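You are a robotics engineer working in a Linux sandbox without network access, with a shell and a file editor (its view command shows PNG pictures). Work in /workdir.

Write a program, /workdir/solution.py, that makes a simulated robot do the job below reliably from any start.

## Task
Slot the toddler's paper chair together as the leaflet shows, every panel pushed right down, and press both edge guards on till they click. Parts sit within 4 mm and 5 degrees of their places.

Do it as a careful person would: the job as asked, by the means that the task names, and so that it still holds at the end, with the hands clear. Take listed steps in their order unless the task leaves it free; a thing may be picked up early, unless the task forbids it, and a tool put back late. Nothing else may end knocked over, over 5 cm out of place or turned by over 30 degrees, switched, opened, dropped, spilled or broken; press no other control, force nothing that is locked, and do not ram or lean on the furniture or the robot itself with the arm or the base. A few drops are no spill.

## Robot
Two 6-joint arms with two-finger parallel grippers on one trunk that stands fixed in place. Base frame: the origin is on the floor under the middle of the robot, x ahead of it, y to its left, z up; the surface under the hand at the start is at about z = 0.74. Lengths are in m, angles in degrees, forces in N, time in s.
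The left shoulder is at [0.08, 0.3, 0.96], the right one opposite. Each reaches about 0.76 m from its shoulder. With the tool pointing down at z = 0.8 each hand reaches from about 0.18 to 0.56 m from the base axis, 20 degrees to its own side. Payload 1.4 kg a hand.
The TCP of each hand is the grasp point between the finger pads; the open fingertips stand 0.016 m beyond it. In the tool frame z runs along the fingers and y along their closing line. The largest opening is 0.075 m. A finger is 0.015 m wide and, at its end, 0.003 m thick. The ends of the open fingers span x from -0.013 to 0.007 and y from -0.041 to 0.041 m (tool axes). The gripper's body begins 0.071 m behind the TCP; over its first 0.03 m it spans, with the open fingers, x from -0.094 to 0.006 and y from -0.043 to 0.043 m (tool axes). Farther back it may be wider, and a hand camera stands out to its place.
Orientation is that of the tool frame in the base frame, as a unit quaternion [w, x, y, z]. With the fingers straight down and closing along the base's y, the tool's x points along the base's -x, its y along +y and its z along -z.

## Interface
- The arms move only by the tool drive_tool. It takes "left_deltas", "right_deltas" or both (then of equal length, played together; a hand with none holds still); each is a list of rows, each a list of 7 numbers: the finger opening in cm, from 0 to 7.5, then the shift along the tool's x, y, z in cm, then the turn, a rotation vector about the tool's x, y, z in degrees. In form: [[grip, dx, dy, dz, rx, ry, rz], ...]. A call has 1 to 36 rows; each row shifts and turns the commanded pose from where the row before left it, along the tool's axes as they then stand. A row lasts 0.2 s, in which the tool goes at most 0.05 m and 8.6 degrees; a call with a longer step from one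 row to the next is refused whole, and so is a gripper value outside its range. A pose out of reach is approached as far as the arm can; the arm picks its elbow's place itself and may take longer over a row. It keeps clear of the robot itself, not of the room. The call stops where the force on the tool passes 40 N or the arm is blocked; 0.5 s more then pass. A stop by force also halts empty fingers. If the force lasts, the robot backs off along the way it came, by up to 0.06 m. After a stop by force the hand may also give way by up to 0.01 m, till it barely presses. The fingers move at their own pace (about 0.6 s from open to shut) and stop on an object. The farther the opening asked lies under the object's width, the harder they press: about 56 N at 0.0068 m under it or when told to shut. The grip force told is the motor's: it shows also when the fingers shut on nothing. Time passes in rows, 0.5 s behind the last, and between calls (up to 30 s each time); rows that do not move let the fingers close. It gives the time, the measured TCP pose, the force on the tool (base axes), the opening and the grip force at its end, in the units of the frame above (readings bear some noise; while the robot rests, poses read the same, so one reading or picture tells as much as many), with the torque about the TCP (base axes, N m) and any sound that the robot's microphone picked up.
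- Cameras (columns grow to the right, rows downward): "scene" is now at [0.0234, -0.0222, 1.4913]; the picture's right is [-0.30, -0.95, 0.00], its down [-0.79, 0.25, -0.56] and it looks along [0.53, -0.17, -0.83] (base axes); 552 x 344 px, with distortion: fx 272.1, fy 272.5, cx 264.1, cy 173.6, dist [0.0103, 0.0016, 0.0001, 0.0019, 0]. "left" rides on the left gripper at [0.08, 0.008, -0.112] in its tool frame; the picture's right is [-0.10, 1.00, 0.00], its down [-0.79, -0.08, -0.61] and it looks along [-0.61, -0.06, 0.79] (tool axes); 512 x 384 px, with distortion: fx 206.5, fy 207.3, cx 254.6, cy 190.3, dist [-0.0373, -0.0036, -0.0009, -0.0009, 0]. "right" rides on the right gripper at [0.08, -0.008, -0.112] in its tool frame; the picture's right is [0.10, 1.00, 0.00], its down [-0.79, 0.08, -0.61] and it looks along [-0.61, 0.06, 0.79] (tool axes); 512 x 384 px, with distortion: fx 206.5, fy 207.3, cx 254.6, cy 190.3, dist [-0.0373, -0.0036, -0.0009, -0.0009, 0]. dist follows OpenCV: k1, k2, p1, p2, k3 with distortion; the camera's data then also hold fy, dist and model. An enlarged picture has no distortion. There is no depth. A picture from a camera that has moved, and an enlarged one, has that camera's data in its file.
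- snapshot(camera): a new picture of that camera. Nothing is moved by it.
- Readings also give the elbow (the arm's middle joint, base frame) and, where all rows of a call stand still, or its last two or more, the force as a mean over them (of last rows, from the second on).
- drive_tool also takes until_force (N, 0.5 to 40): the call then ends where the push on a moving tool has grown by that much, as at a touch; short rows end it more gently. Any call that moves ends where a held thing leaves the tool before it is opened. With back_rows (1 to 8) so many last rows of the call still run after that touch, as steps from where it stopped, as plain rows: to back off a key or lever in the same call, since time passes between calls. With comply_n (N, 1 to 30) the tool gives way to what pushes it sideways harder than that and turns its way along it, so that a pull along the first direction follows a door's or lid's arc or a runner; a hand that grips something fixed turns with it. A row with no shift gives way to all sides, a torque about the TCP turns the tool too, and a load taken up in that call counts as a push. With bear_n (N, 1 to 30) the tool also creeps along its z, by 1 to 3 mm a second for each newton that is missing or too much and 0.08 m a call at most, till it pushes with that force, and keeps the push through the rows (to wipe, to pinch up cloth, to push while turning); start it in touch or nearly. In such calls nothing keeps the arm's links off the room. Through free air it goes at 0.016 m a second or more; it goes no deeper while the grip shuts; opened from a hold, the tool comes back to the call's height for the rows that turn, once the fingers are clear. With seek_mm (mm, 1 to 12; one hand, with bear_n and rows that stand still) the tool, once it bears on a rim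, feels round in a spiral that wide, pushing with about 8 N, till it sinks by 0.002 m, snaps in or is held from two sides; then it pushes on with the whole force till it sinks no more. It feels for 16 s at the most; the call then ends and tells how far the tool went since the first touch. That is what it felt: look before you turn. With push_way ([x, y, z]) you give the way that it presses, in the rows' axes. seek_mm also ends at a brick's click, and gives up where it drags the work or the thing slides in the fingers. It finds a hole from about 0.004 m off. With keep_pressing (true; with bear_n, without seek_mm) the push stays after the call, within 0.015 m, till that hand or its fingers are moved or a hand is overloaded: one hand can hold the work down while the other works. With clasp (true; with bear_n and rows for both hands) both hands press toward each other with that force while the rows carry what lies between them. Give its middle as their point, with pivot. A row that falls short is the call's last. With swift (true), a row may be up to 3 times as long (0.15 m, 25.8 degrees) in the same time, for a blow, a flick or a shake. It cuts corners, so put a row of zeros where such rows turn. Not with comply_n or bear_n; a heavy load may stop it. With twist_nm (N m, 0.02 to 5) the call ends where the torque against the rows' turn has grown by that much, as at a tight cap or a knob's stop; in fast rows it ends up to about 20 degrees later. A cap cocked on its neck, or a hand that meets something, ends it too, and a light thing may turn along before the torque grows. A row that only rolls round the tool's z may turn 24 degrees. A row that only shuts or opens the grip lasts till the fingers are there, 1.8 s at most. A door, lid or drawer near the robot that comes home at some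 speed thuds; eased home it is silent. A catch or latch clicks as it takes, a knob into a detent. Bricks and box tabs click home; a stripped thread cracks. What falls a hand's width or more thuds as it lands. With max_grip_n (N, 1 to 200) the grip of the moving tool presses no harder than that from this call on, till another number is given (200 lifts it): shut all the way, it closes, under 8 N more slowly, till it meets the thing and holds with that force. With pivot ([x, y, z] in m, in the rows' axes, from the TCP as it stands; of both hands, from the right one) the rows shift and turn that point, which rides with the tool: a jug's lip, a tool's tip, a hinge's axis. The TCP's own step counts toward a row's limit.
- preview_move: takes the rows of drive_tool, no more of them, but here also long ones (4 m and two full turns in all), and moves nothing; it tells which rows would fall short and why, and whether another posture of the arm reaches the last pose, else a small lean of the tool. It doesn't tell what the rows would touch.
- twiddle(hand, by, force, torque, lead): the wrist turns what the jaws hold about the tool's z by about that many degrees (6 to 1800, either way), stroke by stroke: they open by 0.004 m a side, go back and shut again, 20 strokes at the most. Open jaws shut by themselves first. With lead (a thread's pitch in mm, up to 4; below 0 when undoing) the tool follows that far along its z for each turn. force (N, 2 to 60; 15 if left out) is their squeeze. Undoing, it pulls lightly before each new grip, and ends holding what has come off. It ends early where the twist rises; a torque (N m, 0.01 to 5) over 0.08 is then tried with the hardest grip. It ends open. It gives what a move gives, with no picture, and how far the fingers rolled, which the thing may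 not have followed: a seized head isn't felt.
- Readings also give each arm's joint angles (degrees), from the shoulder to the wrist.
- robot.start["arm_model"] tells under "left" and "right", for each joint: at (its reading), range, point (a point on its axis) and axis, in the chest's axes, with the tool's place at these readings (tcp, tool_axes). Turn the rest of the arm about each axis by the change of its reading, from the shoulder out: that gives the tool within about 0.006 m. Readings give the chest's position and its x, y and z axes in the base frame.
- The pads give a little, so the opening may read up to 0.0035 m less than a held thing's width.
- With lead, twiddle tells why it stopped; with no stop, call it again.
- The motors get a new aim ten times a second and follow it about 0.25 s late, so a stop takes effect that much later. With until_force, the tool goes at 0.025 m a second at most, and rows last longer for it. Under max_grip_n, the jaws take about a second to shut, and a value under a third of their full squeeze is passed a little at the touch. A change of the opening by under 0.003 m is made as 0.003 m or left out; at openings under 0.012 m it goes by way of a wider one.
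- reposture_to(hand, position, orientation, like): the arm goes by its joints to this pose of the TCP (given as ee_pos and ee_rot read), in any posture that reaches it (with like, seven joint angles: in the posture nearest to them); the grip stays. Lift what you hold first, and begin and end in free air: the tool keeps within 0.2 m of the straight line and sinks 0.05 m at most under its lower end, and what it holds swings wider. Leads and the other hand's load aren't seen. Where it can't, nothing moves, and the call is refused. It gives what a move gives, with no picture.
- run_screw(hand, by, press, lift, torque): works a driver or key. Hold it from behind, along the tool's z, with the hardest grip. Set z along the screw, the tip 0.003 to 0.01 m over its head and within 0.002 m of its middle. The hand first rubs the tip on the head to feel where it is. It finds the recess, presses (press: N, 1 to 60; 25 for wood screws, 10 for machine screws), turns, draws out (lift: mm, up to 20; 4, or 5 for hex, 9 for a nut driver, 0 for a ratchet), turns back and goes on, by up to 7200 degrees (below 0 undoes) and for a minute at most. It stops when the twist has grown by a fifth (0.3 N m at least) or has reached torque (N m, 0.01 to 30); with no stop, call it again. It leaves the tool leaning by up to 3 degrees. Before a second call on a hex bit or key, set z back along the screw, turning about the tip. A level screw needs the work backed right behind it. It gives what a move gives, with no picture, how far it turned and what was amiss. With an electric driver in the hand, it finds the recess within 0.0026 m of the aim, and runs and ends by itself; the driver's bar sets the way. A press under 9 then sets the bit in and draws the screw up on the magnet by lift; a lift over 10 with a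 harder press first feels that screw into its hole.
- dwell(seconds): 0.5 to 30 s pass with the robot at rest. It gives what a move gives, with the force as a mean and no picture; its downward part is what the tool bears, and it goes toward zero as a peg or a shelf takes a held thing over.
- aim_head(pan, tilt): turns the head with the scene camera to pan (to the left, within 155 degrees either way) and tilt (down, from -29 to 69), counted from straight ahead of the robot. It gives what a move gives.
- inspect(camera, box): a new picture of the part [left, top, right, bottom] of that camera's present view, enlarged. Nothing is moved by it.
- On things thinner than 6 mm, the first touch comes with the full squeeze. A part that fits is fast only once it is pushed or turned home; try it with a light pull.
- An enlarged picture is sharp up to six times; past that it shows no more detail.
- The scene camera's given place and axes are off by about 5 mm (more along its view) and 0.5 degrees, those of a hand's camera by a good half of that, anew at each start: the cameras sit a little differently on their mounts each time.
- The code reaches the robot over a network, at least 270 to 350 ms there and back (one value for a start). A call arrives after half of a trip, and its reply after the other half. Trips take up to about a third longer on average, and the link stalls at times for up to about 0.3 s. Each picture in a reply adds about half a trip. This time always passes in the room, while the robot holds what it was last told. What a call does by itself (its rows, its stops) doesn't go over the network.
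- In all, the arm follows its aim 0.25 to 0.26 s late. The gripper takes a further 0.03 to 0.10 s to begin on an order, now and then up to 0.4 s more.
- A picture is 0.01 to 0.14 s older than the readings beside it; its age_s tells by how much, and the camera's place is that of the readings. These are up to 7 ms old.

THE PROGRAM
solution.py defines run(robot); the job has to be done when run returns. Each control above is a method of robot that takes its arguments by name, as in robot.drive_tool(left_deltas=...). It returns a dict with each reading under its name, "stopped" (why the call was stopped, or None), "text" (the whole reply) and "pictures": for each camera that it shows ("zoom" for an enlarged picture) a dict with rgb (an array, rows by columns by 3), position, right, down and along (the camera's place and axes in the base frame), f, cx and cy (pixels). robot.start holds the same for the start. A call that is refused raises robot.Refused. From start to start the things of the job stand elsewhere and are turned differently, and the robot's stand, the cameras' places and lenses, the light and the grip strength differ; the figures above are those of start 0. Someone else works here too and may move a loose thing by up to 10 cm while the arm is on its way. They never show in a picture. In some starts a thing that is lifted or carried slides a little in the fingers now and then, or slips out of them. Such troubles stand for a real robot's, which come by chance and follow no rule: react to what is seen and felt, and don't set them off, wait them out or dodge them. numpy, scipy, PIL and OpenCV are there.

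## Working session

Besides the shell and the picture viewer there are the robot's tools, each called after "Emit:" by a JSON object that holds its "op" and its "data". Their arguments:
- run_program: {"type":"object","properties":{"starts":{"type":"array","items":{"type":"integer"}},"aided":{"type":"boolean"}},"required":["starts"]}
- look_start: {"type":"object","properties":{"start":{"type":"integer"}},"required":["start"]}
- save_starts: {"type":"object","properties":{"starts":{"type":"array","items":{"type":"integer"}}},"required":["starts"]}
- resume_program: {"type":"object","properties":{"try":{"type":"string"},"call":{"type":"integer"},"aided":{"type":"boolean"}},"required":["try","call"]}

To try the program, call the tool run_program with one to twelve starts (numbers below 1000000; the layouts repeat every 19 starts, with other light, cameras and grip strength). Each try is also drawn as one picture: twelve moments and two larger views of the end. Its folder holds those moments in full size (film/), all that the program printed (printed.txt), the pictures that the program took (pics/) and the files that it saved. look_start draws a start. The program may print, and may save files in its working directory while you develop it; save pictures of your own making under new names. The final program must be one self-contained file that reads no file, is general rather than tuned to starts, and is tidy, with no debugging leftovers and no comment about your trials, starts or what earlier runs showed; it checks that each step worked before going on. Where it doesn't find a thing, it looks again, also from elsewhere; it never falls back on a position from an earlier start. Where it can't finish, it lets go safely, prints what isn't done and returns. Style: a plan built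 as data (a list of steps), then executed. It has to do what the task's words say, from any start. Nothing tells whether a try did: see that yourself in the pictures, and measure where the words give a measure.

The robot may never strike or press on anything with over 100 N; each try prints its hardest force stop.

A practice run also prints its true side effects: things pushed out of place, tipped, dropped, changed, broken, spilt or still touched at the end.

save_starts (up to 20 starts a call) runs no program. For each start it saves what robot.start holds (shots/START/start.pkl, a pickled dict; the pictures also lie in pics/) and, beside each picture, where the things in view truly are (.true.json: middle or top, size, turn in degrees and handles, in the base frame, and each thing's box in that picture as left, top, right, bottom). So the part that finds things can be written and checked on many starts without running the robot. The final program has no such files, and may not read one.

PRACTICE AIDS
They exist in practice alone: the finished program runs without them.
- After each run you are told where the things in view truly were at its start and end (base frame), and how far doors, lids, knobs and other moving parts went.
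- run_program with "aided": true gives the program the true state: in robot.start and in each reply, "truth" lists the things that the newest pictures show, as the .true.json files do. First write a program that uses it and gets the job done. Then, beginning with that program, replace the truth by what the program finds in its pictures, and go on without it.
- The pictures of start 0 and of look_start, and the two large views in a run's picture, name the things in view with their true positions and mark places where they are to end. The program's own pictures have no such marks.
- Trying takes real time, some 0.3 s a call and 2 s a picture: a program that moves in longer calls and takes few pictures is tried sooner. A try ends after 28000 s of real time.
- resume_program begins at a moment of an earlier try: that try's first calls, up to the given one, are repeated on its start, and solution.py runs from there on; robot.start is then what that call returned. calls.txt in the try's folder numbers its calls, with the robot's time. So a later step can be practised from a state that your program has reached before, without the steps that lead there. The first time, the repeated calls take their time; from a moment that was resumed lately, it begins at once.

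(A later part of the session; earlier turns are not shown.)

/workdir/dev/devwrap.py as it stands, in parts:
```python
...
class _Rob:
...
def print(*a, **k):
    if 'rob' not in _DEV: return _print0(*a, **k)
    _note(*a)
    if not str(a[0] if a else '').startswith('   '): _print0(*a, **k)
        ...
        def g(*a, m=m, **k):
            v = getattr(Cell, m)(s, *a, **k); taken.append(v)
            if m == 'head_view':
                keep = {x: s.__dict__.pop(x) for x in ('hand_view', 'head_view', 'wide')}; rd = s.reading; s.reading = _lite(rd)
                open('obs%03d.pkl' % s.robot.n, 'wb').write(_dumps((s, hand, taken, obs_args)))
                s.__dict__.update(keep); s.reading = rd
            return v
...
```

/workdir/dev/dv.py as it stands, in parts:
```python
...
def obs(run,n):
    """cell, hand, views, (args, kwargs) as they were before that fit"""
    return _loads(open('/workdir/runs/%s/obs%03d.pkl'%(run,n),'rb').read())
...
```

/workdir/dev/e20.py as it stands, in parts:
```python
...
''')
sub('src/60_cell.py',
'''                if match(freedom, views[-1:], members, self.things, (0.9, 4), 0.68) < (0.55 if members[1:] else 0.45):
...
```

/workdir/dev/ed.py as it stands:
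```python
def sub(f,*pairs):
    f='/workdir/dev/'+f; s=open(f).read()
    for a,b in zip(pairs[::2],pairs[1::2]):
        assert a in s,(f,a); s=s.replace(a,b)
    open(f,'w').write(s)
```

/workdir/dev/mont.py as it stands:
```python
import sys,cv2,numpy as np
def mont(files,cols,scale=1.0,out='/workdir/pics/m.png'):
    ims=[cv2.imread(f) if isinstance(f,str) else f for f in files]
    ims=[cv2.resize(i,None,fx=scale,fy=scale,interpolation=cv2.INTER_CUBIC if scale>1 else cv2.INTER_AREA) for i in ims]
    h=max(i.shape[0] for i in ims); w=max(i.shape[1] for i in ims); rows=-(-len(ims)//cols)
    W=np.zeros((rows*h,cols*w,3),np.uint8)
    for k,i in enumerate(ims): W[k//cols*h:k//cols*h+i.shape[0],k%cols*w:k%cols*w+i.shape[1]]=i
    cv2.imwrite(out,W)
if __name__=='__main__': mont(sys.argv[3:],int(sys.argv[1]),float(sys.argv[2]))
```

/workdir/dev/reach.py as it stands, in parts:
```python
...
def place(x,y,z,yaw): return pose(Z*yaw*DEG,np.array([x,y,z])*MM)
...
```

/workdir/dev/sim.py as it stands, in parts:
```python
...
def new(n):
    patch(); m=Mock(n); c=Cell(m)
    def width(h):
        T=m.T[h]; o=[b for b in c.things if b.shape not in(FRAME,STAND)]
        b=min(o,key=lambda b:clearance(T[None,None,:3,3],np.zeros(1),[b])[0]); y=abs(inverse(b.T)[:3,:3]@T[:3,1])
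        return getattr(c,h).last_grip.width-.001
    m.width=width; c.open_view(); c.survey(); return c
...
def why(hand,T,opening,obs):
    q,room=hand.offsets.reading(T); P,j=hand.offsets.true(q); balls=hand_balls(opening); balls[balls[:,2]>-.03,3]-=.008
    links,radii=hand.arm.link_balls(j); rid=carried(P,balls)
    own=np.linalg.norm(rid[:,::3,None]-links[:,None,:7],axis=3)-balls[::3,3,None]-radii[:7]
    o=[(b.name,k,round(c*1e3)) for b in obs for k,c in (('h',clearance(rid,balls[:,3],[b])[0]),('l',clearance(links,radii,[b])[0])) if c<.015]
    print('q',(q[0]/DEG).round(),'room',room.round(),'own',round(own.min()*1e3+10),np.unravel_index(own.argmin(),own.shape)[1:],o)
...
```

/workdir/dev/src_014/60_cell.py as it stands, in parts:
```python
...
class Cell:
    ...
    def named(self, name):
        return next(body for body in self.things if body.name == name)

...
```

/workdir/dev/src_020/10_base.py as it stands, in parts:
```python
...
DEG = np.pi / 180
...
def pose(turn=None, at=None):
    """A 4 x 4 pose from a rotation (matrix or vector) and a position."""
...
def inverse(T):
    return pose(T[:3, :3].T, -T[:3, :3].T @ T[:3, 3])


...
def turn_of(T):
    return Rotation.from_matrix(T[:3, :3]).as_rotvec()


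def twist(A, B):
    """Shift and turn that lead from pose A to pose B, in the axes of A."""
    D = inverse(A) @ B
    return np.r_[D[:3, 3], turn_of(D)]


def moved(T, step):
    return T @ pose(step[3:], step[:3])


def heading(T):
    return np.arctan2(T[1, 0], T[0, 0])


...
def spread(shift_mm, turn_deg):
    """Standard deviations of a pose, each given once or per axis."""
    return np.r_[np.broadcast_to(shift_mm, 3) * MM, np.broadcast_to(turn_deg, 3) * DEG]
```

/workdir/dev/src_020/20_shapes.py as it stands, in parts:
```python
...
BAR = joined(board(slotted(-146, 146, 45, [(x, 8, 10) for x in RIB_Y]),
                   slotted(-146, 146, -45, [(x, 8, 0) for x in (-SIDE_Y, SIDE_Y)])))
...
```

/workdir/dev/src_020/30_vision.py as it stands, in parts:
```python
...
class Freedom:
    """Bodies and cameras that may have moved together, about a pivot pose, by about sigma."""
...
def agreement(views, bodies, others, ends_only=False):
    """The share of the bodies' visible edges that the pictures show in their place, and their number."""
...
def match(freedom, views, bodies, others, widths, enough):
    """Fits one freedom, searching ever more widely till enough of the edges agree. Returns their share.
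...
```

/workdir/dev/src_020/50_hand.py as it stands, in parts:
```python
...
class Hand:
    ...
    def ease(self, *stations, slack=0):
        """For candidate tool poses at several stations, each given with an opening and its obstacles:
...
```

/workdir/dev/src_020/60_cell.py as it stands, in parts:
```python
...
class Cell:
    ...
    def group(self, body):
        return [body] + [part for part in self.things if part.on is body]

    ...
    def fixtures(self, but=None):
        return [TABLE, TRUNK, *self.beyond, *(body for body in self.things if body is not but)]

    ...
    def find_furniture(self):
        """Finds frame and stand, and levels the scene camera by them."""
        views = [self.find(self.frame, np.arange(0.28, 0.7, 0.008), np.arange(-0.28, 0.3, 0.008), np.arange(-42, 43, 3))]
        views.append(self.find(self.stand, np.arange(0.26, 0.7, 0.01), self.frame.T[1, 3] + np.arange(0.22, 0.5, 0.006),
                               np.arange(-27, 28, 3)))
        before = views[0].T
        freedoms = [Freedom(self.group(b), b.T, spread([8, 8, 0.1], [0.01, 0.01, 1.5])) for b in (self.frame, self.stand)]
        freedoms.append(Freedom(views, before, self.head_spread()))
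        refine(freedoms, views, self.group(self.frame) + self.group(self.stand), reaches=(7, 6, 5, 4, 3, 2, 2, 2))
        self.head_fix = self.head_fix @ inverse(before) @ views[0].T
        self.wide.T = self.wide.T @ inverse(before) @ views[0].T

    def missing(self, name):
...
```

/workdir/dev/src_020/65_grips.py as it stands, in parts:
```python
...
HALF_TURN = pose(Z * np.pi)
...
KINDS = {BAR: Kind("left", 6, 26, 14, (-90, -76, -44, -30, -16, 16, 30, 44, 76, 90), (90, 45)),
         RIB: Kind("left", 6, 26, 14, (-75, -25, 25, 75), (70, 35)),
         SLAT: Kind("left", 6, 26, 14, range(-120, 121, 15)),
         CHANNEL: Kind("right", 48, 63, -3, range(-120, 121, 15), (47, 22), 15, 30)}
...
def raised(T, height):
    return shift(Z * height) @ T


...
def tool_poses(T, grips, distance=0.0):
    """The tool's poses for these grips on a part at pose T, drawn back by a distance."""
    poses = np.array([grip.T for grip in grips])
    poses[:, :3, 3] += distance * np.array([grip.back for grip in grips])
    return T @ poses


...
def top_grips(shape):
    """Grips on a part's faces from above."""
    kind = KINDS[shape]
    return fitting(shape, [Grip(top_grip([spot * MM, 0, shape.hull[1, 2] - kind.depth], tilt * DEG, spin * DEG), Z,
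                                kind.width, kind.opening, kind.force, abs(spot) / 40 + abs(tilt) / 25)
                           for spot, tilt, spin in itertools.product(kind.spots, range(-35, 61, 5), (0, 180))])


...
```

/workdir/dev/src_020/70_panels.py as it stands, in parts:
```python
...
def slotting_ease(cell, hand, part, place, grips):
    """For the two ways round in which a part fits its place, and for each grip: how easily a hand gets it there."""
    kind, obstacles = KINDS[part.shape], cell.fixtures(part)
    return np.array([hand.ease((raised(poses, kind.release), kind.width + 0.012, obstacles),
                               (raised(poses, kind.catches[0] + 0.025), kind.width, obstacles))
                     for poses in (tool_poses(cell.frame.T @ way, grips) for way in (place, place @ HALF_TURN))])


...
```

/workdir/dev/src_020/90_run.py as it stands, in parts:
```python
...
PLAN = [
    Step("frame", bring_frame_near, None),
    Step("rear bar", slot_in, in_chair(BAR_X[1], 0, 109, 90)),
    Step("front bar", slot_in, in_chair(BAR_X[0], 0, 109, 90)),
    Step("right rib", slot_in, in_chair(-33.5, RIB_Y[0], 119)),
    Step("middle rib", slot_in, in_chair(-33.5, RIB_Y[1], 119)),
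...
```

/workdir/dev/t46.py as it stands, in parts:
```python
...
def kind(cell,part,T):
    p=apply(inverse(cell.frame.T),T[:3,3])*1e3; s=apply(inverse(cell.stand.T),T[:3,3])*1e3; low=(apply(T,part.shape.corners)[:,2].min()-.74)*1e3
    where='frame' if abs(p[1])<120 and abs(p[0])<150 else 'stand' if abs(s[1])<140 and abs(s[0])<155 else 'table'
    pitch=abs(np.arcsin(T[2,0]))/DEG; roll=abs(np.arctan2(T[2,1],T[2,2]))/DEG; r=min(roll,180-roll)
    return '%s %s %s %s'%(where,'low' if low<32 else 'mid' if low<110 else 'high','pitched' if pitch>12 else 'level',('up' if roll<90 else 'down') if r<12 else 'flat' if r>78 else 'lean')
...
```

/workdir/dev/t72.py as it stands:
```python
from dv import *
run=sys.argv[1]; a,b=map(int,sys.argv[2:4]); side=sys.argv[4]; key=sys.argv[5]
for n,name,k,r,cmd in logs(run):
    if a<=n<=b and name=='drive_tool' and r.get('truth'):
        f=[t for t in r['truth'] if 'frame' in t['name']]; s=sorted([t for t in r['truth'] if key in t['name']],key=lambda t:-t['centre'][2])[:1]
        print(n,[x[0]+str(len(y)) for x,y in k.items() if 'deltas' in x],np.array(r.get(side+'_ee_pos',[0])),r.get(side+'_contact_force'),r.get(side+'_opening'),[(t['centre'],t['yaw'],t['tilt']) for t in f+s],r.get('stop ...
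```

```bash
cd /workdir/dev; cat > t73.py <<'E'
from dv import *
run=sys.argv[1]
fs=sorted(glob.glob(f'/workdir/runs/{run}/obs*.pkl'),key=lambda f:int(f.split('obs')[-1][:-4])); last=None
for f in fs[int(sys.argv[3])::int(sys.argv[2])]:
    n=int(f.split('obs')[-1][:-4]); cell,hand,views,_=obs(run,n); v=views[-1]
    G=cell.group(cell.frame)+cell.group(cell.stand)
    a0=agreement([v],G,cell.things)
    fr=Freedom([v],v.T,spread(5,1)); s=match(fr,[v],G,cell.things,(0.3,1),0.9)
    print(n,'F',cell.frame.T[:3,3],(turn_of(cell.frame.T)/DEG).round(2),'S',cell.stand.T[:3,3],(turn_of(cell.stand.T)/DEG).round(2),'%.2f %.2f'%(a0[0],s),tw(fr.gone),'ortho %.5f'%abs(cell.frame.T[:3,:3]@cell.frame.T[:3,:3].T-np.eye(3)).max(),'%.5f'%abs(cell.head_fix[:3,:3]@cell.head_fix[:3,:3].T-np.eye(3)).max())
E
python3 t73.py 020_start47 8 0
```

```text
12 F [ 0.575 -0.084  0.74 ] [ 0.  -0.   2.6] S [0.528 0.226 0.74 ] [ 0.   -0.    2.05] 0.75 0.77 0.3 -0.1 -0.0 -0.0 0.0 0.1 ortho 0.00000 0.00000
65 F [ 0.382 -0.1    0.74 ] [-0.01 -0.   -1.68] S [0.527 0.227 0.74 ] [0.02 0.01 2.06] 0.71 0.73 0.5 -0.6 0.2 -0.0 -0.0 0.0 ortho 0.00000 0.00000
112 F [ 0.382 -0.1    0.741] [-0.13 -0.01 -1.82] S [0.526 0.227 0.74 ] [ 0.   -0.01  1.97] 0.78 0.79 -0.1 0.0 0.2 -0.0 0.0 -0.0 ortho 0.00000 0.00000
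161 F [ 0.383 -0.099  0.741] [-0.14  0.08 -1.84] S [0.526 0.227 0.74 ] [-0.03 -0.    2.04] 0.84 0.85 -0.1 -0.6 -0.3 -0.1 0.0 0.0 ortho 0.00000 0.00000
213 F [ 0.385 -0.098  0.74 ] [-0.14  0.12 -1.99] S [0.526 0.227 0.74 ] [-0.04 -0.06  2.04] 0.79 0.89 1.2 -0.6 -0.5 -0.0 -0.1 -0.0 ortho 0.00000 0.00000
258 F [ 0.383 -0.097  0.742] [-0.04 -0.03 -1.98] S [0.524 0.227 0.74 ] [-0.01 -0.06  2.  ] 0.66 0.67 -0.5 -0.2 2.1 -0.0 0.1 -0.0 ortho 0.00000 0.00000
324 F [ 0.383 -0.098  0.742] [ 0.03 -0.09 -1.64] S [0.526 0.228 0.74 ] [-0.01 -0.07  1.96] 0.71 0.71 0.3 -0.0 0.0 -0.0 -0.0 -0.1 ortho 0.00000 0.00000
368 F [ 0.383 -0.097  0.742] [-0.01 -0.1  -1.94] S [0.526 0.228 0.741] [-0.01 -0.09  1.92] 0.84 0.83 0.2 -0.5 0.1 -0.0 -0.0 0.0 ortho 0.00000 0.00000
413 F [ 0.383 -0.097  0.742] [-0.05 -0.14 -1.94] S [0.526 0.228 0.741] [-0.01 -0.11  1.91] 0.86 0.86 0.3 -0.8 -0.1 -0.1 -0.0 0.0 ortho 0.00000 0.00000
500 F [ 0.382 -0.098  0.742] [-0.02 -0.15 -1.63] S [0.525 0.228 0.741] [-0.   -0.13  1.92] 1.00 1.00 -0.0 -0.0 -0.0 0.0 -0.0 -0.0 ortho 0.00000 0.00000
586 F [ 0.381 -0.098  0.742] [ 0.01 -0.15 -1.55] S [0.525 0.228 0.741] [ 0.   -0.13  1.9 ] 1.00 1.00 0.0 -0.0 0.0 0.0 -0.0 -0.0 ortho 0.00000 0.00000
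675 F [ 0.382 -0.097  0.742] [-0.   -0.13 -1.9 ] S [0.523 0.228 0.741] [ 0.01 -0.14  2.02] 0.79 0.81 0.4 0.2 0.6 -0.0 -0.0 0.0 ortho 0.00000 0.00000
760 F [ 0.383 -0.097  0.741] [-0.02 -0.11 -1.89] S [0.525 0.229 0.741] [ 0.01 -0.15  1.91] 0.79 0.81 -0.2 -0.1 -0.4 0.0 -0.0 -0.0 ortho 0.00000 0.00000
888 F [ 0.383 -0.097  0.741] [ 0.   -0.11 -1.89] S [0.525 0.229 0.741] [ 0.01 -0.17  1.9 ] 0.81 0.81 -0.4 -0.2 -0.6 -0.0 0.0 0.0 ortho 0.00000 0.00052
986 F [ 0.382 -0.095  0.741] [ 0.2   0.06 -2.84] S [0.521 0.228 0.741] [-0.05 -0.26  1.97] 0.46 0.62 12.4 6.1 3.9 0.5 -0.9 -0.1 ortho 0.00000 0.04254
1030 F [ 0.387 -0.091  0.738] [ 0.    0.27 -0.82] S [0.521 0.228 0.739] [-0.33  0.03  1.53] 0.71 0.72 0.9 -0.3 -1.2 0.0 -0.0 0.0 ortho 0.00000 0.04254
1086 F [ 0.388 -0.091  0.737] [ 0.26  0.19 -0.72] S [0.522 0.228 0.738] [-0.44  0.13  1.82] 0.63 0.65 1.6 1.6 -0.5 0.1 -0.1 0.1 ortho 0.00000 0.04254
```

```bash
cd /workdir/dev; python3 - <<'E'
from ed import sub
sub('src/60_cell.py','''        self.head_fix = self.head_fix @ inverse(before) @ views[0].T
        self.wide.T = self.wide.T @ inverse(before) @ views[0].T
''','''        self.head_fix, self.wide.T = (moved(T, twist(before, views[0].T)) for T in (self.head_fix, self.wide.T))
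''')
E
cat > t74.py <<'E'
from sim import *
import sys
n=int(sys.argv[1]); c=new(n); home=c.frame.T; print(home[:3,3],c.stand.T[:3,3],heading(c.stand.T)/DEG)
step=PLAN[1]; part=c.named('rear bar'); hand=c.left; kind=KINDS[BAR]; grips=top_grips(BAR)
c.things=[b for b in c.things if b is part or not b.on]
for x,dy,yaw in ((.566,0,0),(.5,0,0),(.46,0,0),(.44,0,0),(.44,-.015,0),(.44,0,5),(.46,-.015,5)):
    c.frame.T=pose(Z*yaw*DEG,[x,home[1,3]+dy,.74])
    poses=tool_poses(part.T,grips)
    pick=hand.ease((poses, kind.opening, c.fixtures(part)), (raised(poses, 0.1), kind.opening, []),(tool_poses(part.T, grips, 0.065), kind.opening, []))
    pl=slotting_ease(c,hand,part,step.place,grips).max(0); plr=slotting_ease(c,c.right,part,step.place,grips).max(0)
    k=np.minimum(pick,pl).argmax(); g=grips[k]
    print(x,dy,yaw,'pick',pick.max().round(),(pick>4).sum(),'place',pl.max().round(),(pl>4).sum(),'right',plr.max().round(),(plr>4).sum(),'both',np.minimum(pick,pl).max().round(),g.T[0,3],round(np.arcsin(g.T[0,2])/DEG),pick[k].round(),pl[k].round())
    why(hand,poses[k],kind.opening,c.fixtures(part))
    for way in (step.place,step.place@HALF_TURN):
        why(hand,raised(c.frame.T@way@g.T,0),.018,c.fixtures(part)); why(hand,raised(c.frame.T@way@g.T,.115),.018,c.fixtures(part))
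E
python3 t74.py 9; sed -n 40,110p src/40_arm.py
```

```text
[ 0.566 -0.082  0.74 ] [0.524 0.226 0.74 ] 2.0
0.566 0 0 pick 12.0 51 place -24.0 0 right -25.0 0 both -24.0 -0.09 60 12.0 -24.0
q [ 38.  24. 136. -33. 124.  23.] room [39.] own 74 (np.int64(36), np.int64(6)) []
q [ 47.  84.  14. 134. 126. 155.] room [-167.] own -21 (np.int64(36), np.int64(6)) [('frame', 'h', 0)]
q [ 47.  77.  14. 142. 126. 155.] room [-177.] own -30 (np.int64(36), np.int64(6)) []
q [ 17.  78.  14.  61.  34. -58.] room [-7.] own 48 (np.int64(36), np.int64(6)) [('frame', 'h', -6)]
q [ 17.  67.  14.  72.  34. -58.] room [-24.] own 40 (np.int64(36), np.int64(6)) []
0.5 0 0 pick 12.0 46 place -6.0 0 right -6.0 0 both -7.0 -0.09 60 12.0 -7.0
q [ 38.  24. 136. -33. 124.  23.] room [39.] own 74 (np.int64(36), np.int64(6)) []
q [ 51.  84.  14. 136. 123. 158.] room [-146.] own -23 (np.int64(36), np.int64(6)) [('frame', 'h', -10)]
q [ 51.  76.  14. 144. 123. 158.] room [-156.] own -32 (np.int64(36), np.int64(6)) []
q [ 19.  52.  65.  33.  35. -55.] room [25.] own 65 (np.int64(36), np.int64(6)) [('frame', 'h', -7)]
q [ 19.  52.  38.  59.  35. -55.] room [6.] own 49 (np.int64(36), np.int64(6)) []
0.46 0 0 pick 12.0 31 place -3.0 0 right 1.0 0 both -7.0 -0.09 50 12.0 -7.0
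q [ 36.  22. 128. -14. 118.  26.] room [47.] own 76 (np.int64(36), np.int64(6)) []
q [ 52.  81.  14. 128. 118. 154.] room [-122.] own -15 (np.int64(36), np.int64(6)) [('frame', 'h', 5)]
q [ 52.  73.  14. 136. 118. 154.] room [-135.] own -24 (np.int64(36), np.int64(6)) []
q [ 24.  45.  73.  37.  45. -56.] room [34.] own 63 (np.int64(36), np.int64(6)) [('frame', 'h', -7), ('frame', 'l', 0)]
q [ 24.  44.  48.  63.  45. -56.] room [11.] own 47 (np.int64(36), np.int64(6)) []
0.44 0 0 pick 12.0 25 place -1.0 0 right 6.0 8 both -1.0 -0.044 40 12.0 -1.0
q [ 29.  31. 109.   5. 110.  25.] room [60.] own 74 (np.int64(36), np.int64(6)) []
q [ 50.  78.  14. 120. 115. 147.] room [-85.] own -7 (np.int64(36), np.int64(6)) [('frame', 'h', 13)]
q [ 50.  69.  14. 129. 115. 147.] room [-101.] own -17 (np.int64(36), np.int64(6)) []
q [ 32.  48.  63.  45.  57. -51.] room [23.] own 59 (np.int64(36), np.int64(6)) [('frame', 'h', 10), ('frame', 'l', -1)]
q [ 32.  60.  14.  82.  57. -51.] room [-0.] own 31 (np.int64(36), np.int64(6)) []
0.44 -0.015 0 pick 12.0 51 place -3.0 0 right 6.0 10 both -3.0 -0.044 40 12.0 -3.0
q [ 29.  31. 109.   5. 110.  25.] room [60.] own 74 (np.int64(36), np.int64(6)) []
q [ 51.  79.  14. 121. 114. 148.] room [-91.] own -7 (np.int64(36), np.int64(6)) [('frame', 'h', 3)]
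q [ 51.  70.  14. 129. 114. 148.] room [-107.] own -17 (np.int64(36), np.int64(6)) []
q [ 34.  51.  59.  46.  58. -49.] room [20.] own 58 (np.int64(36), np.int64(6)) [('frame', 'h', 10), ('frame', 'l', 1)]
q [ 34.  60.  14.  81.  58. -49.] room [-3.] own 32 (np.int64(36), np.int64(6)) []
0.44 0 5 pick 12.0 22 place 5.0 2 right 1.0 0 both 5.0 -0.044 40 12.0 5.0
q [ 29.  31. 109.   5. 110.  25.] room [60.] own 74 (np.int64(36), np.int64(6)) [('frame', 'h', 14)]
q [ 49.  79.  14. 122. 112. 151.] room [-88.] own -8 (np.int64(36), np.int64(6)) [('frame', 'h', 3)]
q [ 49.  70.  14. 131. 112. 151.] room [-104.] own -18 (np.int64(36), np.int64(6)) []
q [ 33.  45.  70.  39.  59. -45.] room [30.] own 62 (np.int64(36), np.int64(6)) [('frame', 'h', 10), ('frame', 'l', 5)]
q [ 33.  47.  39.  67.  59. -45.] room [6.] own 44 (np.int64(36), np.int64(6)) []
0.46 -0.015 5 pick 12.0 32 place -4.0 0 right -3.0 0 both -5.0 -0.044 40 12.0 -5.0
q [ 29.  31. 109.   5. 110.  25.] room [60.] own 74 (np.int64(36), np.int64(6)) []
q [ 48.  79.  14. 121. 112. 150.] room [-100.] own -8 (np.int64(36), np.int64(6)) [('frame', 'h', -10)]
q [ 48.  70.  14. 130. 112. 150.] room [-115.] own -17 (np.int64(36), np.int64(6)) []
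q [ 33.  52.  57.  44.  59. -45.] room [18.] own 59 (np.int64(36), np.int64(6)) [('frame', 'h', 10), ('frame', 'l', 6)]
q [ 33.  61.  14.  78.  59. -45.] room [-5.] own 35 (np.int64(36), np.int64(6)) []
class Arm:
    """Kinematics of one arm, for many poses at once."""

    def __init__(self, start, side):
        model = start["arm_model"][side]
        self.side, self.sign = side, 1 if side == "left" else -1
        points = np.array(model["point"]) @ np.array(start["chest axes"]) + start["chest position"]
        self.base = np.r_[points[0, :2], points[1, 2]]
        self.limits = np.array(model["range"])[JOINTS] * DEG
        self.span = self.limits.T + np.array([[5, 55, 22, 5, 15, 5], [-6] * 6]) * DEG  # for corners of a path

    def forward(self, q):
        """Tool poses, and the places of shoulder, elbow, wrist, hand joint and that joint's motor."""
        q = np.atleast_2d(q)
        swing, tip = -self.sign * q[:, :1], q[:, 1:4].sum(1, keepdims=True)
        out = np.cos(swing) * X + np.sin(swing) * Y
        across = np.cross(Z, out)

        def way(angle):
            return np.sin(angle) * out + np.cos(angle) * Z

        shoulder = self.base + SHOULDER_OUT * out
        elbow = shoulder + UPPER_ARM * way(q[:, 1:2])
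        wrist = elbow + FOREARM * way(q[:, 1:2] + q[:, 2:3] - ELBOW_BEND)
        hand = wrist + WRIST * way(tip)
        lean, roll = self.sign * (q[:, 4:5] - np.pi / 2), -self.sign * q[:, 5:]
        z = np.cos(lean) * way(tip) + np.sin(lean) * across
        plain = np.cross(across, way(tip))
        x = np.cos(roll) * plain + np.sin(roll) * np.cross(z, plain)
        T = np.tile(np.eye(4), (len(q), 1, 1))
        T[:, :3, :3] = np.stack([x, np.cross(z, x), z], axis=2)
        T[:, :3, 3] = hand + T[:, :3, :3] @ WRIST_TO_TCP
        return T, np.stack([shoulder, elbow, wrist, hand, hand - WRIST_MOTOR * plain], axis=1)

    def solve(self, T):
        """Joint angles for tool poses, and the room left to the nearest limit (degrees, or mm of reach)."""
        T = np.reshape(T, (-1, 4, 4))
        x, z = T[:, :3, 0], T[:, :3, 2]
        hand = T[:, :3, 3] - T[:, :3, :3] @ WRIST_TO_TCP - self.base
        out = unit(hand * [1, 1, 0])
        across = np.cross(Z, out)
        tip = np.arctan2((z * out).sum(1), z[:, 2]) % (2 * np.pi)
        link = np.sin(tip)[:, None] * out + np.cos(tip)[:, None] * Z
        plain = np.cross(across, link)
        wrist = hand - WRIST * link - SHOULDER_OUT * out
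        reach = np.linalg.norm(wrist, axis=1)
        bend = np.arccos(np.clip((reach ** 2 - UPPER_ARM ** 2 - FOREARM ** 2) / (2 * UPPER_ARM * FOREARM), -1, 1))
        lift = (np.arctan2((wrist * out).sum(1), wrist[:, 2])
                - np.arctan2(FOREARM * np.sin(bend), UPPER_ARM + FOREARM * np.cos(bend)))
        q = np.c_[-self.sign * np.arctan2(out[:, 1], out[:, 0]), lift, bend + ELBOW_BEND, tip - lift - bend - ELBOW_BEND,
                  np.pi / 2 + self.sign * np.arcsin(np.clip((z * across).sum(1), -1, 1)),
                  -self.sign * np.arctan2((x * np.cross(z, plain)).sum(1), (x * plain).sum(1))]
        room = np.minimum(q - self.limits[:, 0], self.limits[:, 1] - q) / DEG - [0, 0, 0, 0, 8, 0]
        return q, np.minimum(room.min(1), (UPPER_ARM + FOREARM - reach) / MM / 2)

    def comfort(self, T):
        """The room left to the limits, and to postures that reach far across the trunk or lean far back."""
        q, room = self.solve(T)
        return np.min([room, 80 - q[:, 0] / DEG, 45 + q[:, 1] / DEG], axis=0)

    def slopes(self, q):
        """How the tool shifts and turns, in its own axes, with each joint."""
        poses = self.forward(q + np.vstack([np.zeros(6), 1e-4 * np.eye(6)]))[0]
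        return np.array([twist(poses[0], T) for T in poses[1:]]).T / 1e-4

    def link_balls(self, joints):
        """Balls along the links, from the places of the joints."""
        rows = [(0, 0.0, 60), (0, 0.35, 50), (0, 0.7, 55), (1, 0.0, 65), (1, 0.25, 50), (1, 0.5, 40), (1, 0.75, 38),
                (2, 0.0, 44), (2, 0.6, 48), (3, 0.55, 38), (3, 1.0, 40)]
        return (np.stack([joints[:, k] * (1 - s) + joints[:, k + 1] * s for k, s, _ in rows], axis=1),
                np.array([r for *_, r in rows]) * MM)
```

```bash
cd /workdir; awk '/#### 3/,/#### 6/' runs/020_start34/notes.txt | cut -c1-150 | head -90; for s in 29 73; do grep -A22 "TEST OFFSET" runs/020_start$s/notes.txt | grep -v "^obs\|guesses\|measured" | cut -c1-100; done
```

```text
   #### 3 right rib
   grip left 4 -25 55 0
obs 135 l hand -3.1 3.1 -3.7 0.0 -0.2 0.3 | hold  | all 0.71/535 0.88/367 part 0.71/82 0.87/23 | fr -0.6 0.6 
obs 138 l hand 0.4 1.1 0.4 0.0 -0.0 -0.0 | hold  | all 0.73/553 0.88/329 part 0.77/94 0.89/9 | fr 0.0 0.0 -
obs 144 l hand -0.8 1.5 -0.4 -0.1 -0.0 -0.1 | hold 1.9 0.9 -0.2 -0.0 0.6 0.5 | all 0.69/445 0.84/362 part 0.92/63 1.00/5 | fr -0.2 0.1 
obs 147 l hand 3.5 -1.8 1.1 -0.4 0.3 0.4 | hold 0.3 1.2 0.5 0.3 -0.1 0.0 | all 0.82/637 0.92/285 part 0.94/63 0.00/0 | fr 0.4 -0.3 
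obs 154 l hand 0.6 -1.5 -0.5 0.0 -0.2 0.2 | hold -0.7 -0.6 0.7 -0.0 0.2 0.0 | all 0.81/576 0.93/236 part 0.90/60 0.75/4 | fr 0.4 -0.0 
   lowered 76 [-0.2  1.1 73.8  0.4  0.1 -0. ]
   lowered 56 [-0.4 -0.4 58.3  0.1  0.1 -0.2]
   lowered 41 [-0.2 -0.5 40.8 -0.4 -0.  -0.1]
   lowered 21 [ 0.3 -1.3 25.4 -0.4  0.1  0.2]
   lowered -1 [ 0.9 -0.4  1.5 -0.5 -0.5  0.1]
obs 167 l hand -0.8 0.8 1.9 -0.2 0.1 0.0 | hold  | all 0.71/543 0.89/231 part 0.00/0 0.00/0 | fr 1.2 -0.5 
   seated 0.42 [ 0.   0.  -0.   0.1 -0.  -0. ]
right rib: the right rib is not seen right down in its slots
   found frame 0.8
   found stand 0.85
   channel [ 0.443 -0.328  0.775] 0.98/165 0.93/40
   channel [ 0.476 -0.564  0.775] 0.82/163 0.75/40
   channel [ 0.452 -0.4    0.775] 0.95/126 0.87/39
   channel [ 0.461 -0.472  0.775] 0.96/120 0.89/38
   glimpsed right rib 23 [ 0.38  -0.145  0.859]
   watch right [   5. -134.  127.] [ 17.  -6. 129.  10.  63. -64.] 2.5 20
obs 181 r hand 2.6 1.7 1.5 -0.6 0.1 0.8 | hold  | all 0.76/571 0.81/678 part 0.00/0 0.00/0 | fr -0.4 -0.2
   fallen right rib 51 0.77/215 [ 0.38  -0.145  0.859] 5 [-0.  0.  1.]
obs 184 l hand 0.0 0.0 0.0 0.0 0.0 0.0 | hold  | all 0.00/0 0.82/1191 part 0.00/0 0.00/0 | fr 0.1 0.1 0
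   seated 0.78 [ 0.3  0.3 -0.1 -0.1  0.  -0. ]
== checkpoint 3 call 184 clock 286.1 00:33:28
   #### 4 middle rib
   grip left 9 -25 30 0
obs 187 l hand -0.5 2.5 0.6 0.1 0.1 -0.1 | hold  | all 0.78/628 0.87/644 part 0.68/103 0.90/97 | fr -0.5 0.0 
obs 191 l hand 0.3 0.5 0.6 -0.0 0.1 -0.1 | hold  | all 0.78/624 0.88/586 part 0.66/117 0.92/72 | fr 0.0 0.0 -
obs 197 l hand 0.1 0.1 -0.9 0.0 0.0 0.1 | hold 1.3 1.1 2.1 0.1 -0.0 0.2 | all 0.78/568 0.86/525 part 0.80/60 0.83/60 | fr 0.0 0.0 0
obs 200 l hand 2.4 -2.0 -0.6 0.3 -0.1 0.0 | hold -0.0 -0.0 -0.0 -0.1 0.0 0.0 | all 0.77/1158 0.83/406 part 0.76/58 0.76/34 | fr 0.2 -0.3 
obs 204 l hand -0.6 0.2 0.1 -0.0 -0.1 -0.0 | hold -0.1 0.2 0.1 0.0 0.0 0.0 | all 0.76/1020 0.83/456 part 0.74/58 0.82/34 | fr -0.1 0.1 
   lowered 76 [-0.9  0.7 75.  -0.   0.2  0.2]
   lowered 56 [ 1.8 -0.9 60.2 -0.1 -0.2 -0.4]
   lowered 41 [-0.4 -0.2 39.9 -0.   0.   0. ]
   lowered 21 [-0.7 -0.9 22.6 -0.2 -0.1  0.1]
   lowered -1 [ 0.4  0.5  0.3 -0.2 -0.1  0.2]
obs 213 l hand -1.3 0.6 1.2 -0.1 -0.1 -0.2 | hold  | all 0.73/941 0.81/478 part 0.00/0 0.00/0 | fr -0.0 0.0 
   seated 0.74 [0.1 0.1 0.  0.1 0.2 0.1]
== checkpoint 4 call 213 clock 327.6 00:35:09
   #### 5 left rib
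   grip left 12 -25 25 0
obs 216 l hand 0.4 0.3 -0.2 0.2 0.0 0.1 | hold  | all 0.81/606 0.88/604 part 0.65/113 0.94/108 | fr -0.5 0.1 
obs 220 l hand -0.1 1.5 0.6 -0.0 -0.0 -0.2 | hold  | all 0.81/599 0.86/585 part 0.63/118 0.90/96 | fr -0.1 0.1 
obs 229 l hand 0.1 0.6 -0.7 0.0 0.0 0.0 | hold 1.7 1.6 1.7 -0.0 -0.1 0.3 | all 0.87/500 0.87/412 part 0.74/62 0.92/62 | fr 0.5 -0.2 
   TEST DROP ('left rib', 'carry', 1, 4) 10
call 230 drive_tool ['heard: thud']
left rib: the left rib slipped out of the left hand
   found frame 0.82
   found stand 0.81
   channel [ 0.443 -0.328  0.775] 0.98/165 0.93/40
   channel [ 0.476 -0.564  0.775] 0.81/163 0.72/40
   channel [ 0.452 -0.4    0.775] 0.95/126 0.90/39
   channel [ 0.461 -0.471  0.775] 0.96/120 0.89/38
   glimpsed left rib 32 [0.4   0.089 0.782]
   watch left [ 20. 133. 222.] [ 1. 51. 69. 57. 27. 32.] 2.0 20
obs 245 l hand -1.4 6.6 -2.1 1.2 -0.6 0.8 | hold  | all 0.71/828 0.76/888 part 0.00/0 0.00/0 | fr -0.1 -0.1
   fallen left rib 124 0.83/256 [0.408 0.09  0.765] 4 [0.12 0.99 0.01]
   meeting left 45 15 [ 0.34 -0.06  1.  ] first [ 94.   6. -32.] [ 0.   -0.87  0.5 ] 29 15.7 second [-25.   0.  21.] [ 0.17  0.   -0.98] True 40
obs 249 l hand -0.5 -1.4 -2.2 -0.5 -0.3 -0.3 | hold  | all 0.81/401 0.83/753 part 0.87/141 0.90/141 | fr 0.0 0.0 0
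obs 256 l hand -1.4 -1.2 1.3 0.1 -0.1 0.2 | hold  | all 0.78/370 0.83/730 part 0.86/135 0.88/138 | fr -0.1 -0.0
obs 265 l hand 1.7 -0.2 0.7 -0.2 0.0 -0.1 | hold  | all 0.77/316 0.84/650 part 0.93/99 0.88/128 | fr 0.2 -0.0 
obs 271 l hand 0.0 0.0 0.0 0.0 0.0 0.0 | hold 0.0 0.0 0.0 0.0 0.0 0.0 | all 0.35/317 0.64/602 part 0.22/95 0.40/158 | fr 9.3 -15.4
left rib: the frame is not where it was
   found frame 0.79
   found stand 0.9
   channel [ 0.476 -0.564  0.775] 0.83/163 0.78/40
   channel [ 0.443 -0.328  0.775] 0.98/165 0.93/40
   channel [ 0.452 -0.4    0.775] 0.94/126 0.87/39
   channel [ 0.461 -0.471  0.775] 0.97/120 0.92/38
   meeting left 45 0 [ 0.34 -0.12  1.  ] first [ 93.   6. -30.] [-0.01 -0.86  0.5 ] 29 15.7 second [-25.   0.  21.] [ 0.17  0.   -0.98] True 40
obs 284 l hand -3.4 1.4 1.8 -0.5 0.8 0.9 | hold 3.5 1.0 -1.2 -0.3 -1.0 0.2 | all 0.66/361 0.82/913 part 0.75/101 0.83/160 | fr -0.0 -0.1
obs 287 r hand 0.6 -2.2 1.3 0.4 0.3 0.1 | hold  | all 0.73/1386 0.82/972 part 0.67/129 0.85/158 | fr -0.1 -0.2
obs 290 r hand -0.2 -0.9 0.1 0.0 0.0 -0.0 | hold  | all 0.71/1341 0.81/913 part 0.64/129 0.85/158 | fr -0.0 -0.0
obs 298 r hand 0.5 -2.7 -0.1 0.3 -0.3 0.1 | hold 0.1 0.3 -0.1 0.0 0.0 0.0 | all 0.74/1447 0.79/714 part 0.57/69 0.67/18 | fr -0.2 0.3 
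obs 304 r hand 0.4 0.3 0.3 0.1 -0.0 -0.1 | hold -0.1 -0.1 0.0 0.0 -0.0 -0.0 | all 0.75/1271 0.78/695 part 0.49/69 0.65/20 | fr 0.0 0.0 -
   lowered 76 [-0.9  0.8 76.6  0.1  0.1  0.2]
   lowered 73 [ 0.1 -0.5 73.4 -0.1 -0.2  0. ]
   lowered 56 [-0.4 -0.5 55.7  0.2 -0.1 -0.1]
   lowered 41 [ 1.1  0.6 44.9  0.5 -0.3 -0.1]
   lowered 38 [-1.4  0.3 37.  -0.4  0.3  0. ]
   lowered 21 [ 1.1 -0.4 21.5 -0.  -0.1 -0. ]
   lowered -1 [ 0.4 -0.4  0.6  0.1 -0.1 -0. ]
obs 315 r hand -0.3 -0.6 0.1 0.1 -0.1 0.1 | hold  | all 0.73/1246 0.79/665 part 0.00/0 0.00/0 | fr -0.2 -0.0
   seated 0.72 [-0.1 -1.5 -0.9  1.6  0.1 -0.3]
== checkpoint 5 call 315 clock 483.3 00:43:24
   #### 6 channel
   TEST OFFSET
   over notches [-6.9 -1.  18.7  0.4  0.1  0.1]
   over notches [-1.1 -0.1 20.3  0.5 -0.  -0.1]
   drawn [-13.7  -0.5  -3.5] 4
   seated 0.81 [ 5.4 -0.5 16.8 -0.1  0.1 -0. ]
   over notches [ 3.9  0.1 22.2 -0.3  0.   0.4]
   TEST OFFSET
   over notches [-4.8  0.1 18.3  0.  -0.3 -0.3]
   over notches [-1.   0.4 18.3  0.1 -0.7 -0.1]
   drawn [-12.7  -1.8  -3.1] 5
   seated 0.85 [ 7.4  0.2 17.3 -0.3  0.4  0.1]
   over notches [ 6.7  1.1 20.5 -1.4  0.3  0.5]
```

```bash
cd /workdir/dev; python3 t72.py 020_start34 256 285 left rib | cut -c1-190
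```

```text
257 ['l1'] [0.491 0.146 0.815] [-1.7, 0.2, -0.1] 0.033 [([0.406, -0.084, 0.912], -86.0, 0), ([0.375, -0.086, 0.859], 5.0, 0)] 
258 ['l1'] [0.494 0.149 0.818] [-0.4, 0.3, 1.1] 0.033 [([0.406, -0.084, 0.912], -86.0, 0), ([0.375, -0.086, 0.859], 5.0, 0)] 
259 ['l1'] [0.494 0.15  0.816] [1.8, -0.2, -0.3] 0.033 [([0.406, -0.084, 0.912], -86.0, 0), ([0.375, -0.086, 0.859], 5.0, 0)] 
260 ['l1'] [0.493 0.149 0.816] [-0.1, -0.7, 0.8] 0.033 [([0.406, -0.084, 0.912], -86.0, 0), ([0.375, -0.086, 0.859], 5.0, 0)] 
261 ['l1'] [0.494 0.148 0.818] [2.6, -1.0, 0.1] 0.033 [([0.406, -0.084, 0.912], -86.0, 0), ([0.375, -0.086, 0.859], 5.0, 0)] 
262 ['l3'] [0.498 0.126 0.778] [-0.2, 0.4, 0.0] 0.033 [([0.406, -0.084, 0.912], -86.0, 0), ([0.375, -0.086, 0.859], 5.0, 0)] 
263 ['l1'] [0.499 0.125 0.775] [-1.5, 0.1, 0.6] 0.033 [([0.406, -0.084, 0.912], -86.0, 0), ([0.375, -0.086, 0.859], 5.0, 0)] 
266 ['l1'] [0.5   0.118 0.778] [-1.2, 0.0, -0.5] 0.033 [([0.406, -0.084, 0.912], -86.0, 0), ([0.375, -0.086, 0.859], 5.0, 0)] 
267 ['l1'] [0.498 0.117 0.777] [-1.5, 0.5, 0.3] 0.033 [([0.406, -0.084, 0.912], -86.0, 0), ([0.375, -0.086, 0.859], 5.0, 0)] 
268 ['l1'] [0.498 0.117 0.777] [0.6, -0.2, -0.2] 0.0282 [([0.406, -0.084, 0.912], -86.0, 0), ([0.375, -0.086, 0.859], 5.0, 0)] 
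269 ['l4'] [0.494 0.12  0.872] [-0.9, -0.1, -1.3] 0.0282 [([0.407, -0.101, 0.932], -85.0, 11), ([0.374, -0.096, 0.883], 4.0, 12)] 
272 ['l3'] [0.491 0.122 0.928] [0.3, 0.2, -0.7] 0.0282 [([0.406, -0.091, 0.912], -86.0, 0), ([0.397, 0.093, 0.915], -3.0, 91)] 
273 ['l21'] [0.202 0.602 1.014] [-0.7, -1.0, -0.6] 0.0282 [([0.406, -0.091, 0.912], -86.0, 0), ([0.291, 0.596, 1.004], 153.0, 103)] 
282 ['l23'] [ 0.442 -0.101  0.983] [0.5, 0.1, -0.6] 0.0282 [([0.406, -0.091, 0.912], -86.0, 0), ([0.341, -0.126, 1.004], 0.0, 47)] 
285 ['r12'] [ 0.442 -0.1    0.983] [-0.6, 0.3, 0.2] 0.0282 [([0.406, -0.091, 0.912], -86.0, 0), ([0.341, -0.126, 1.004], 0.0, 47)] 
```

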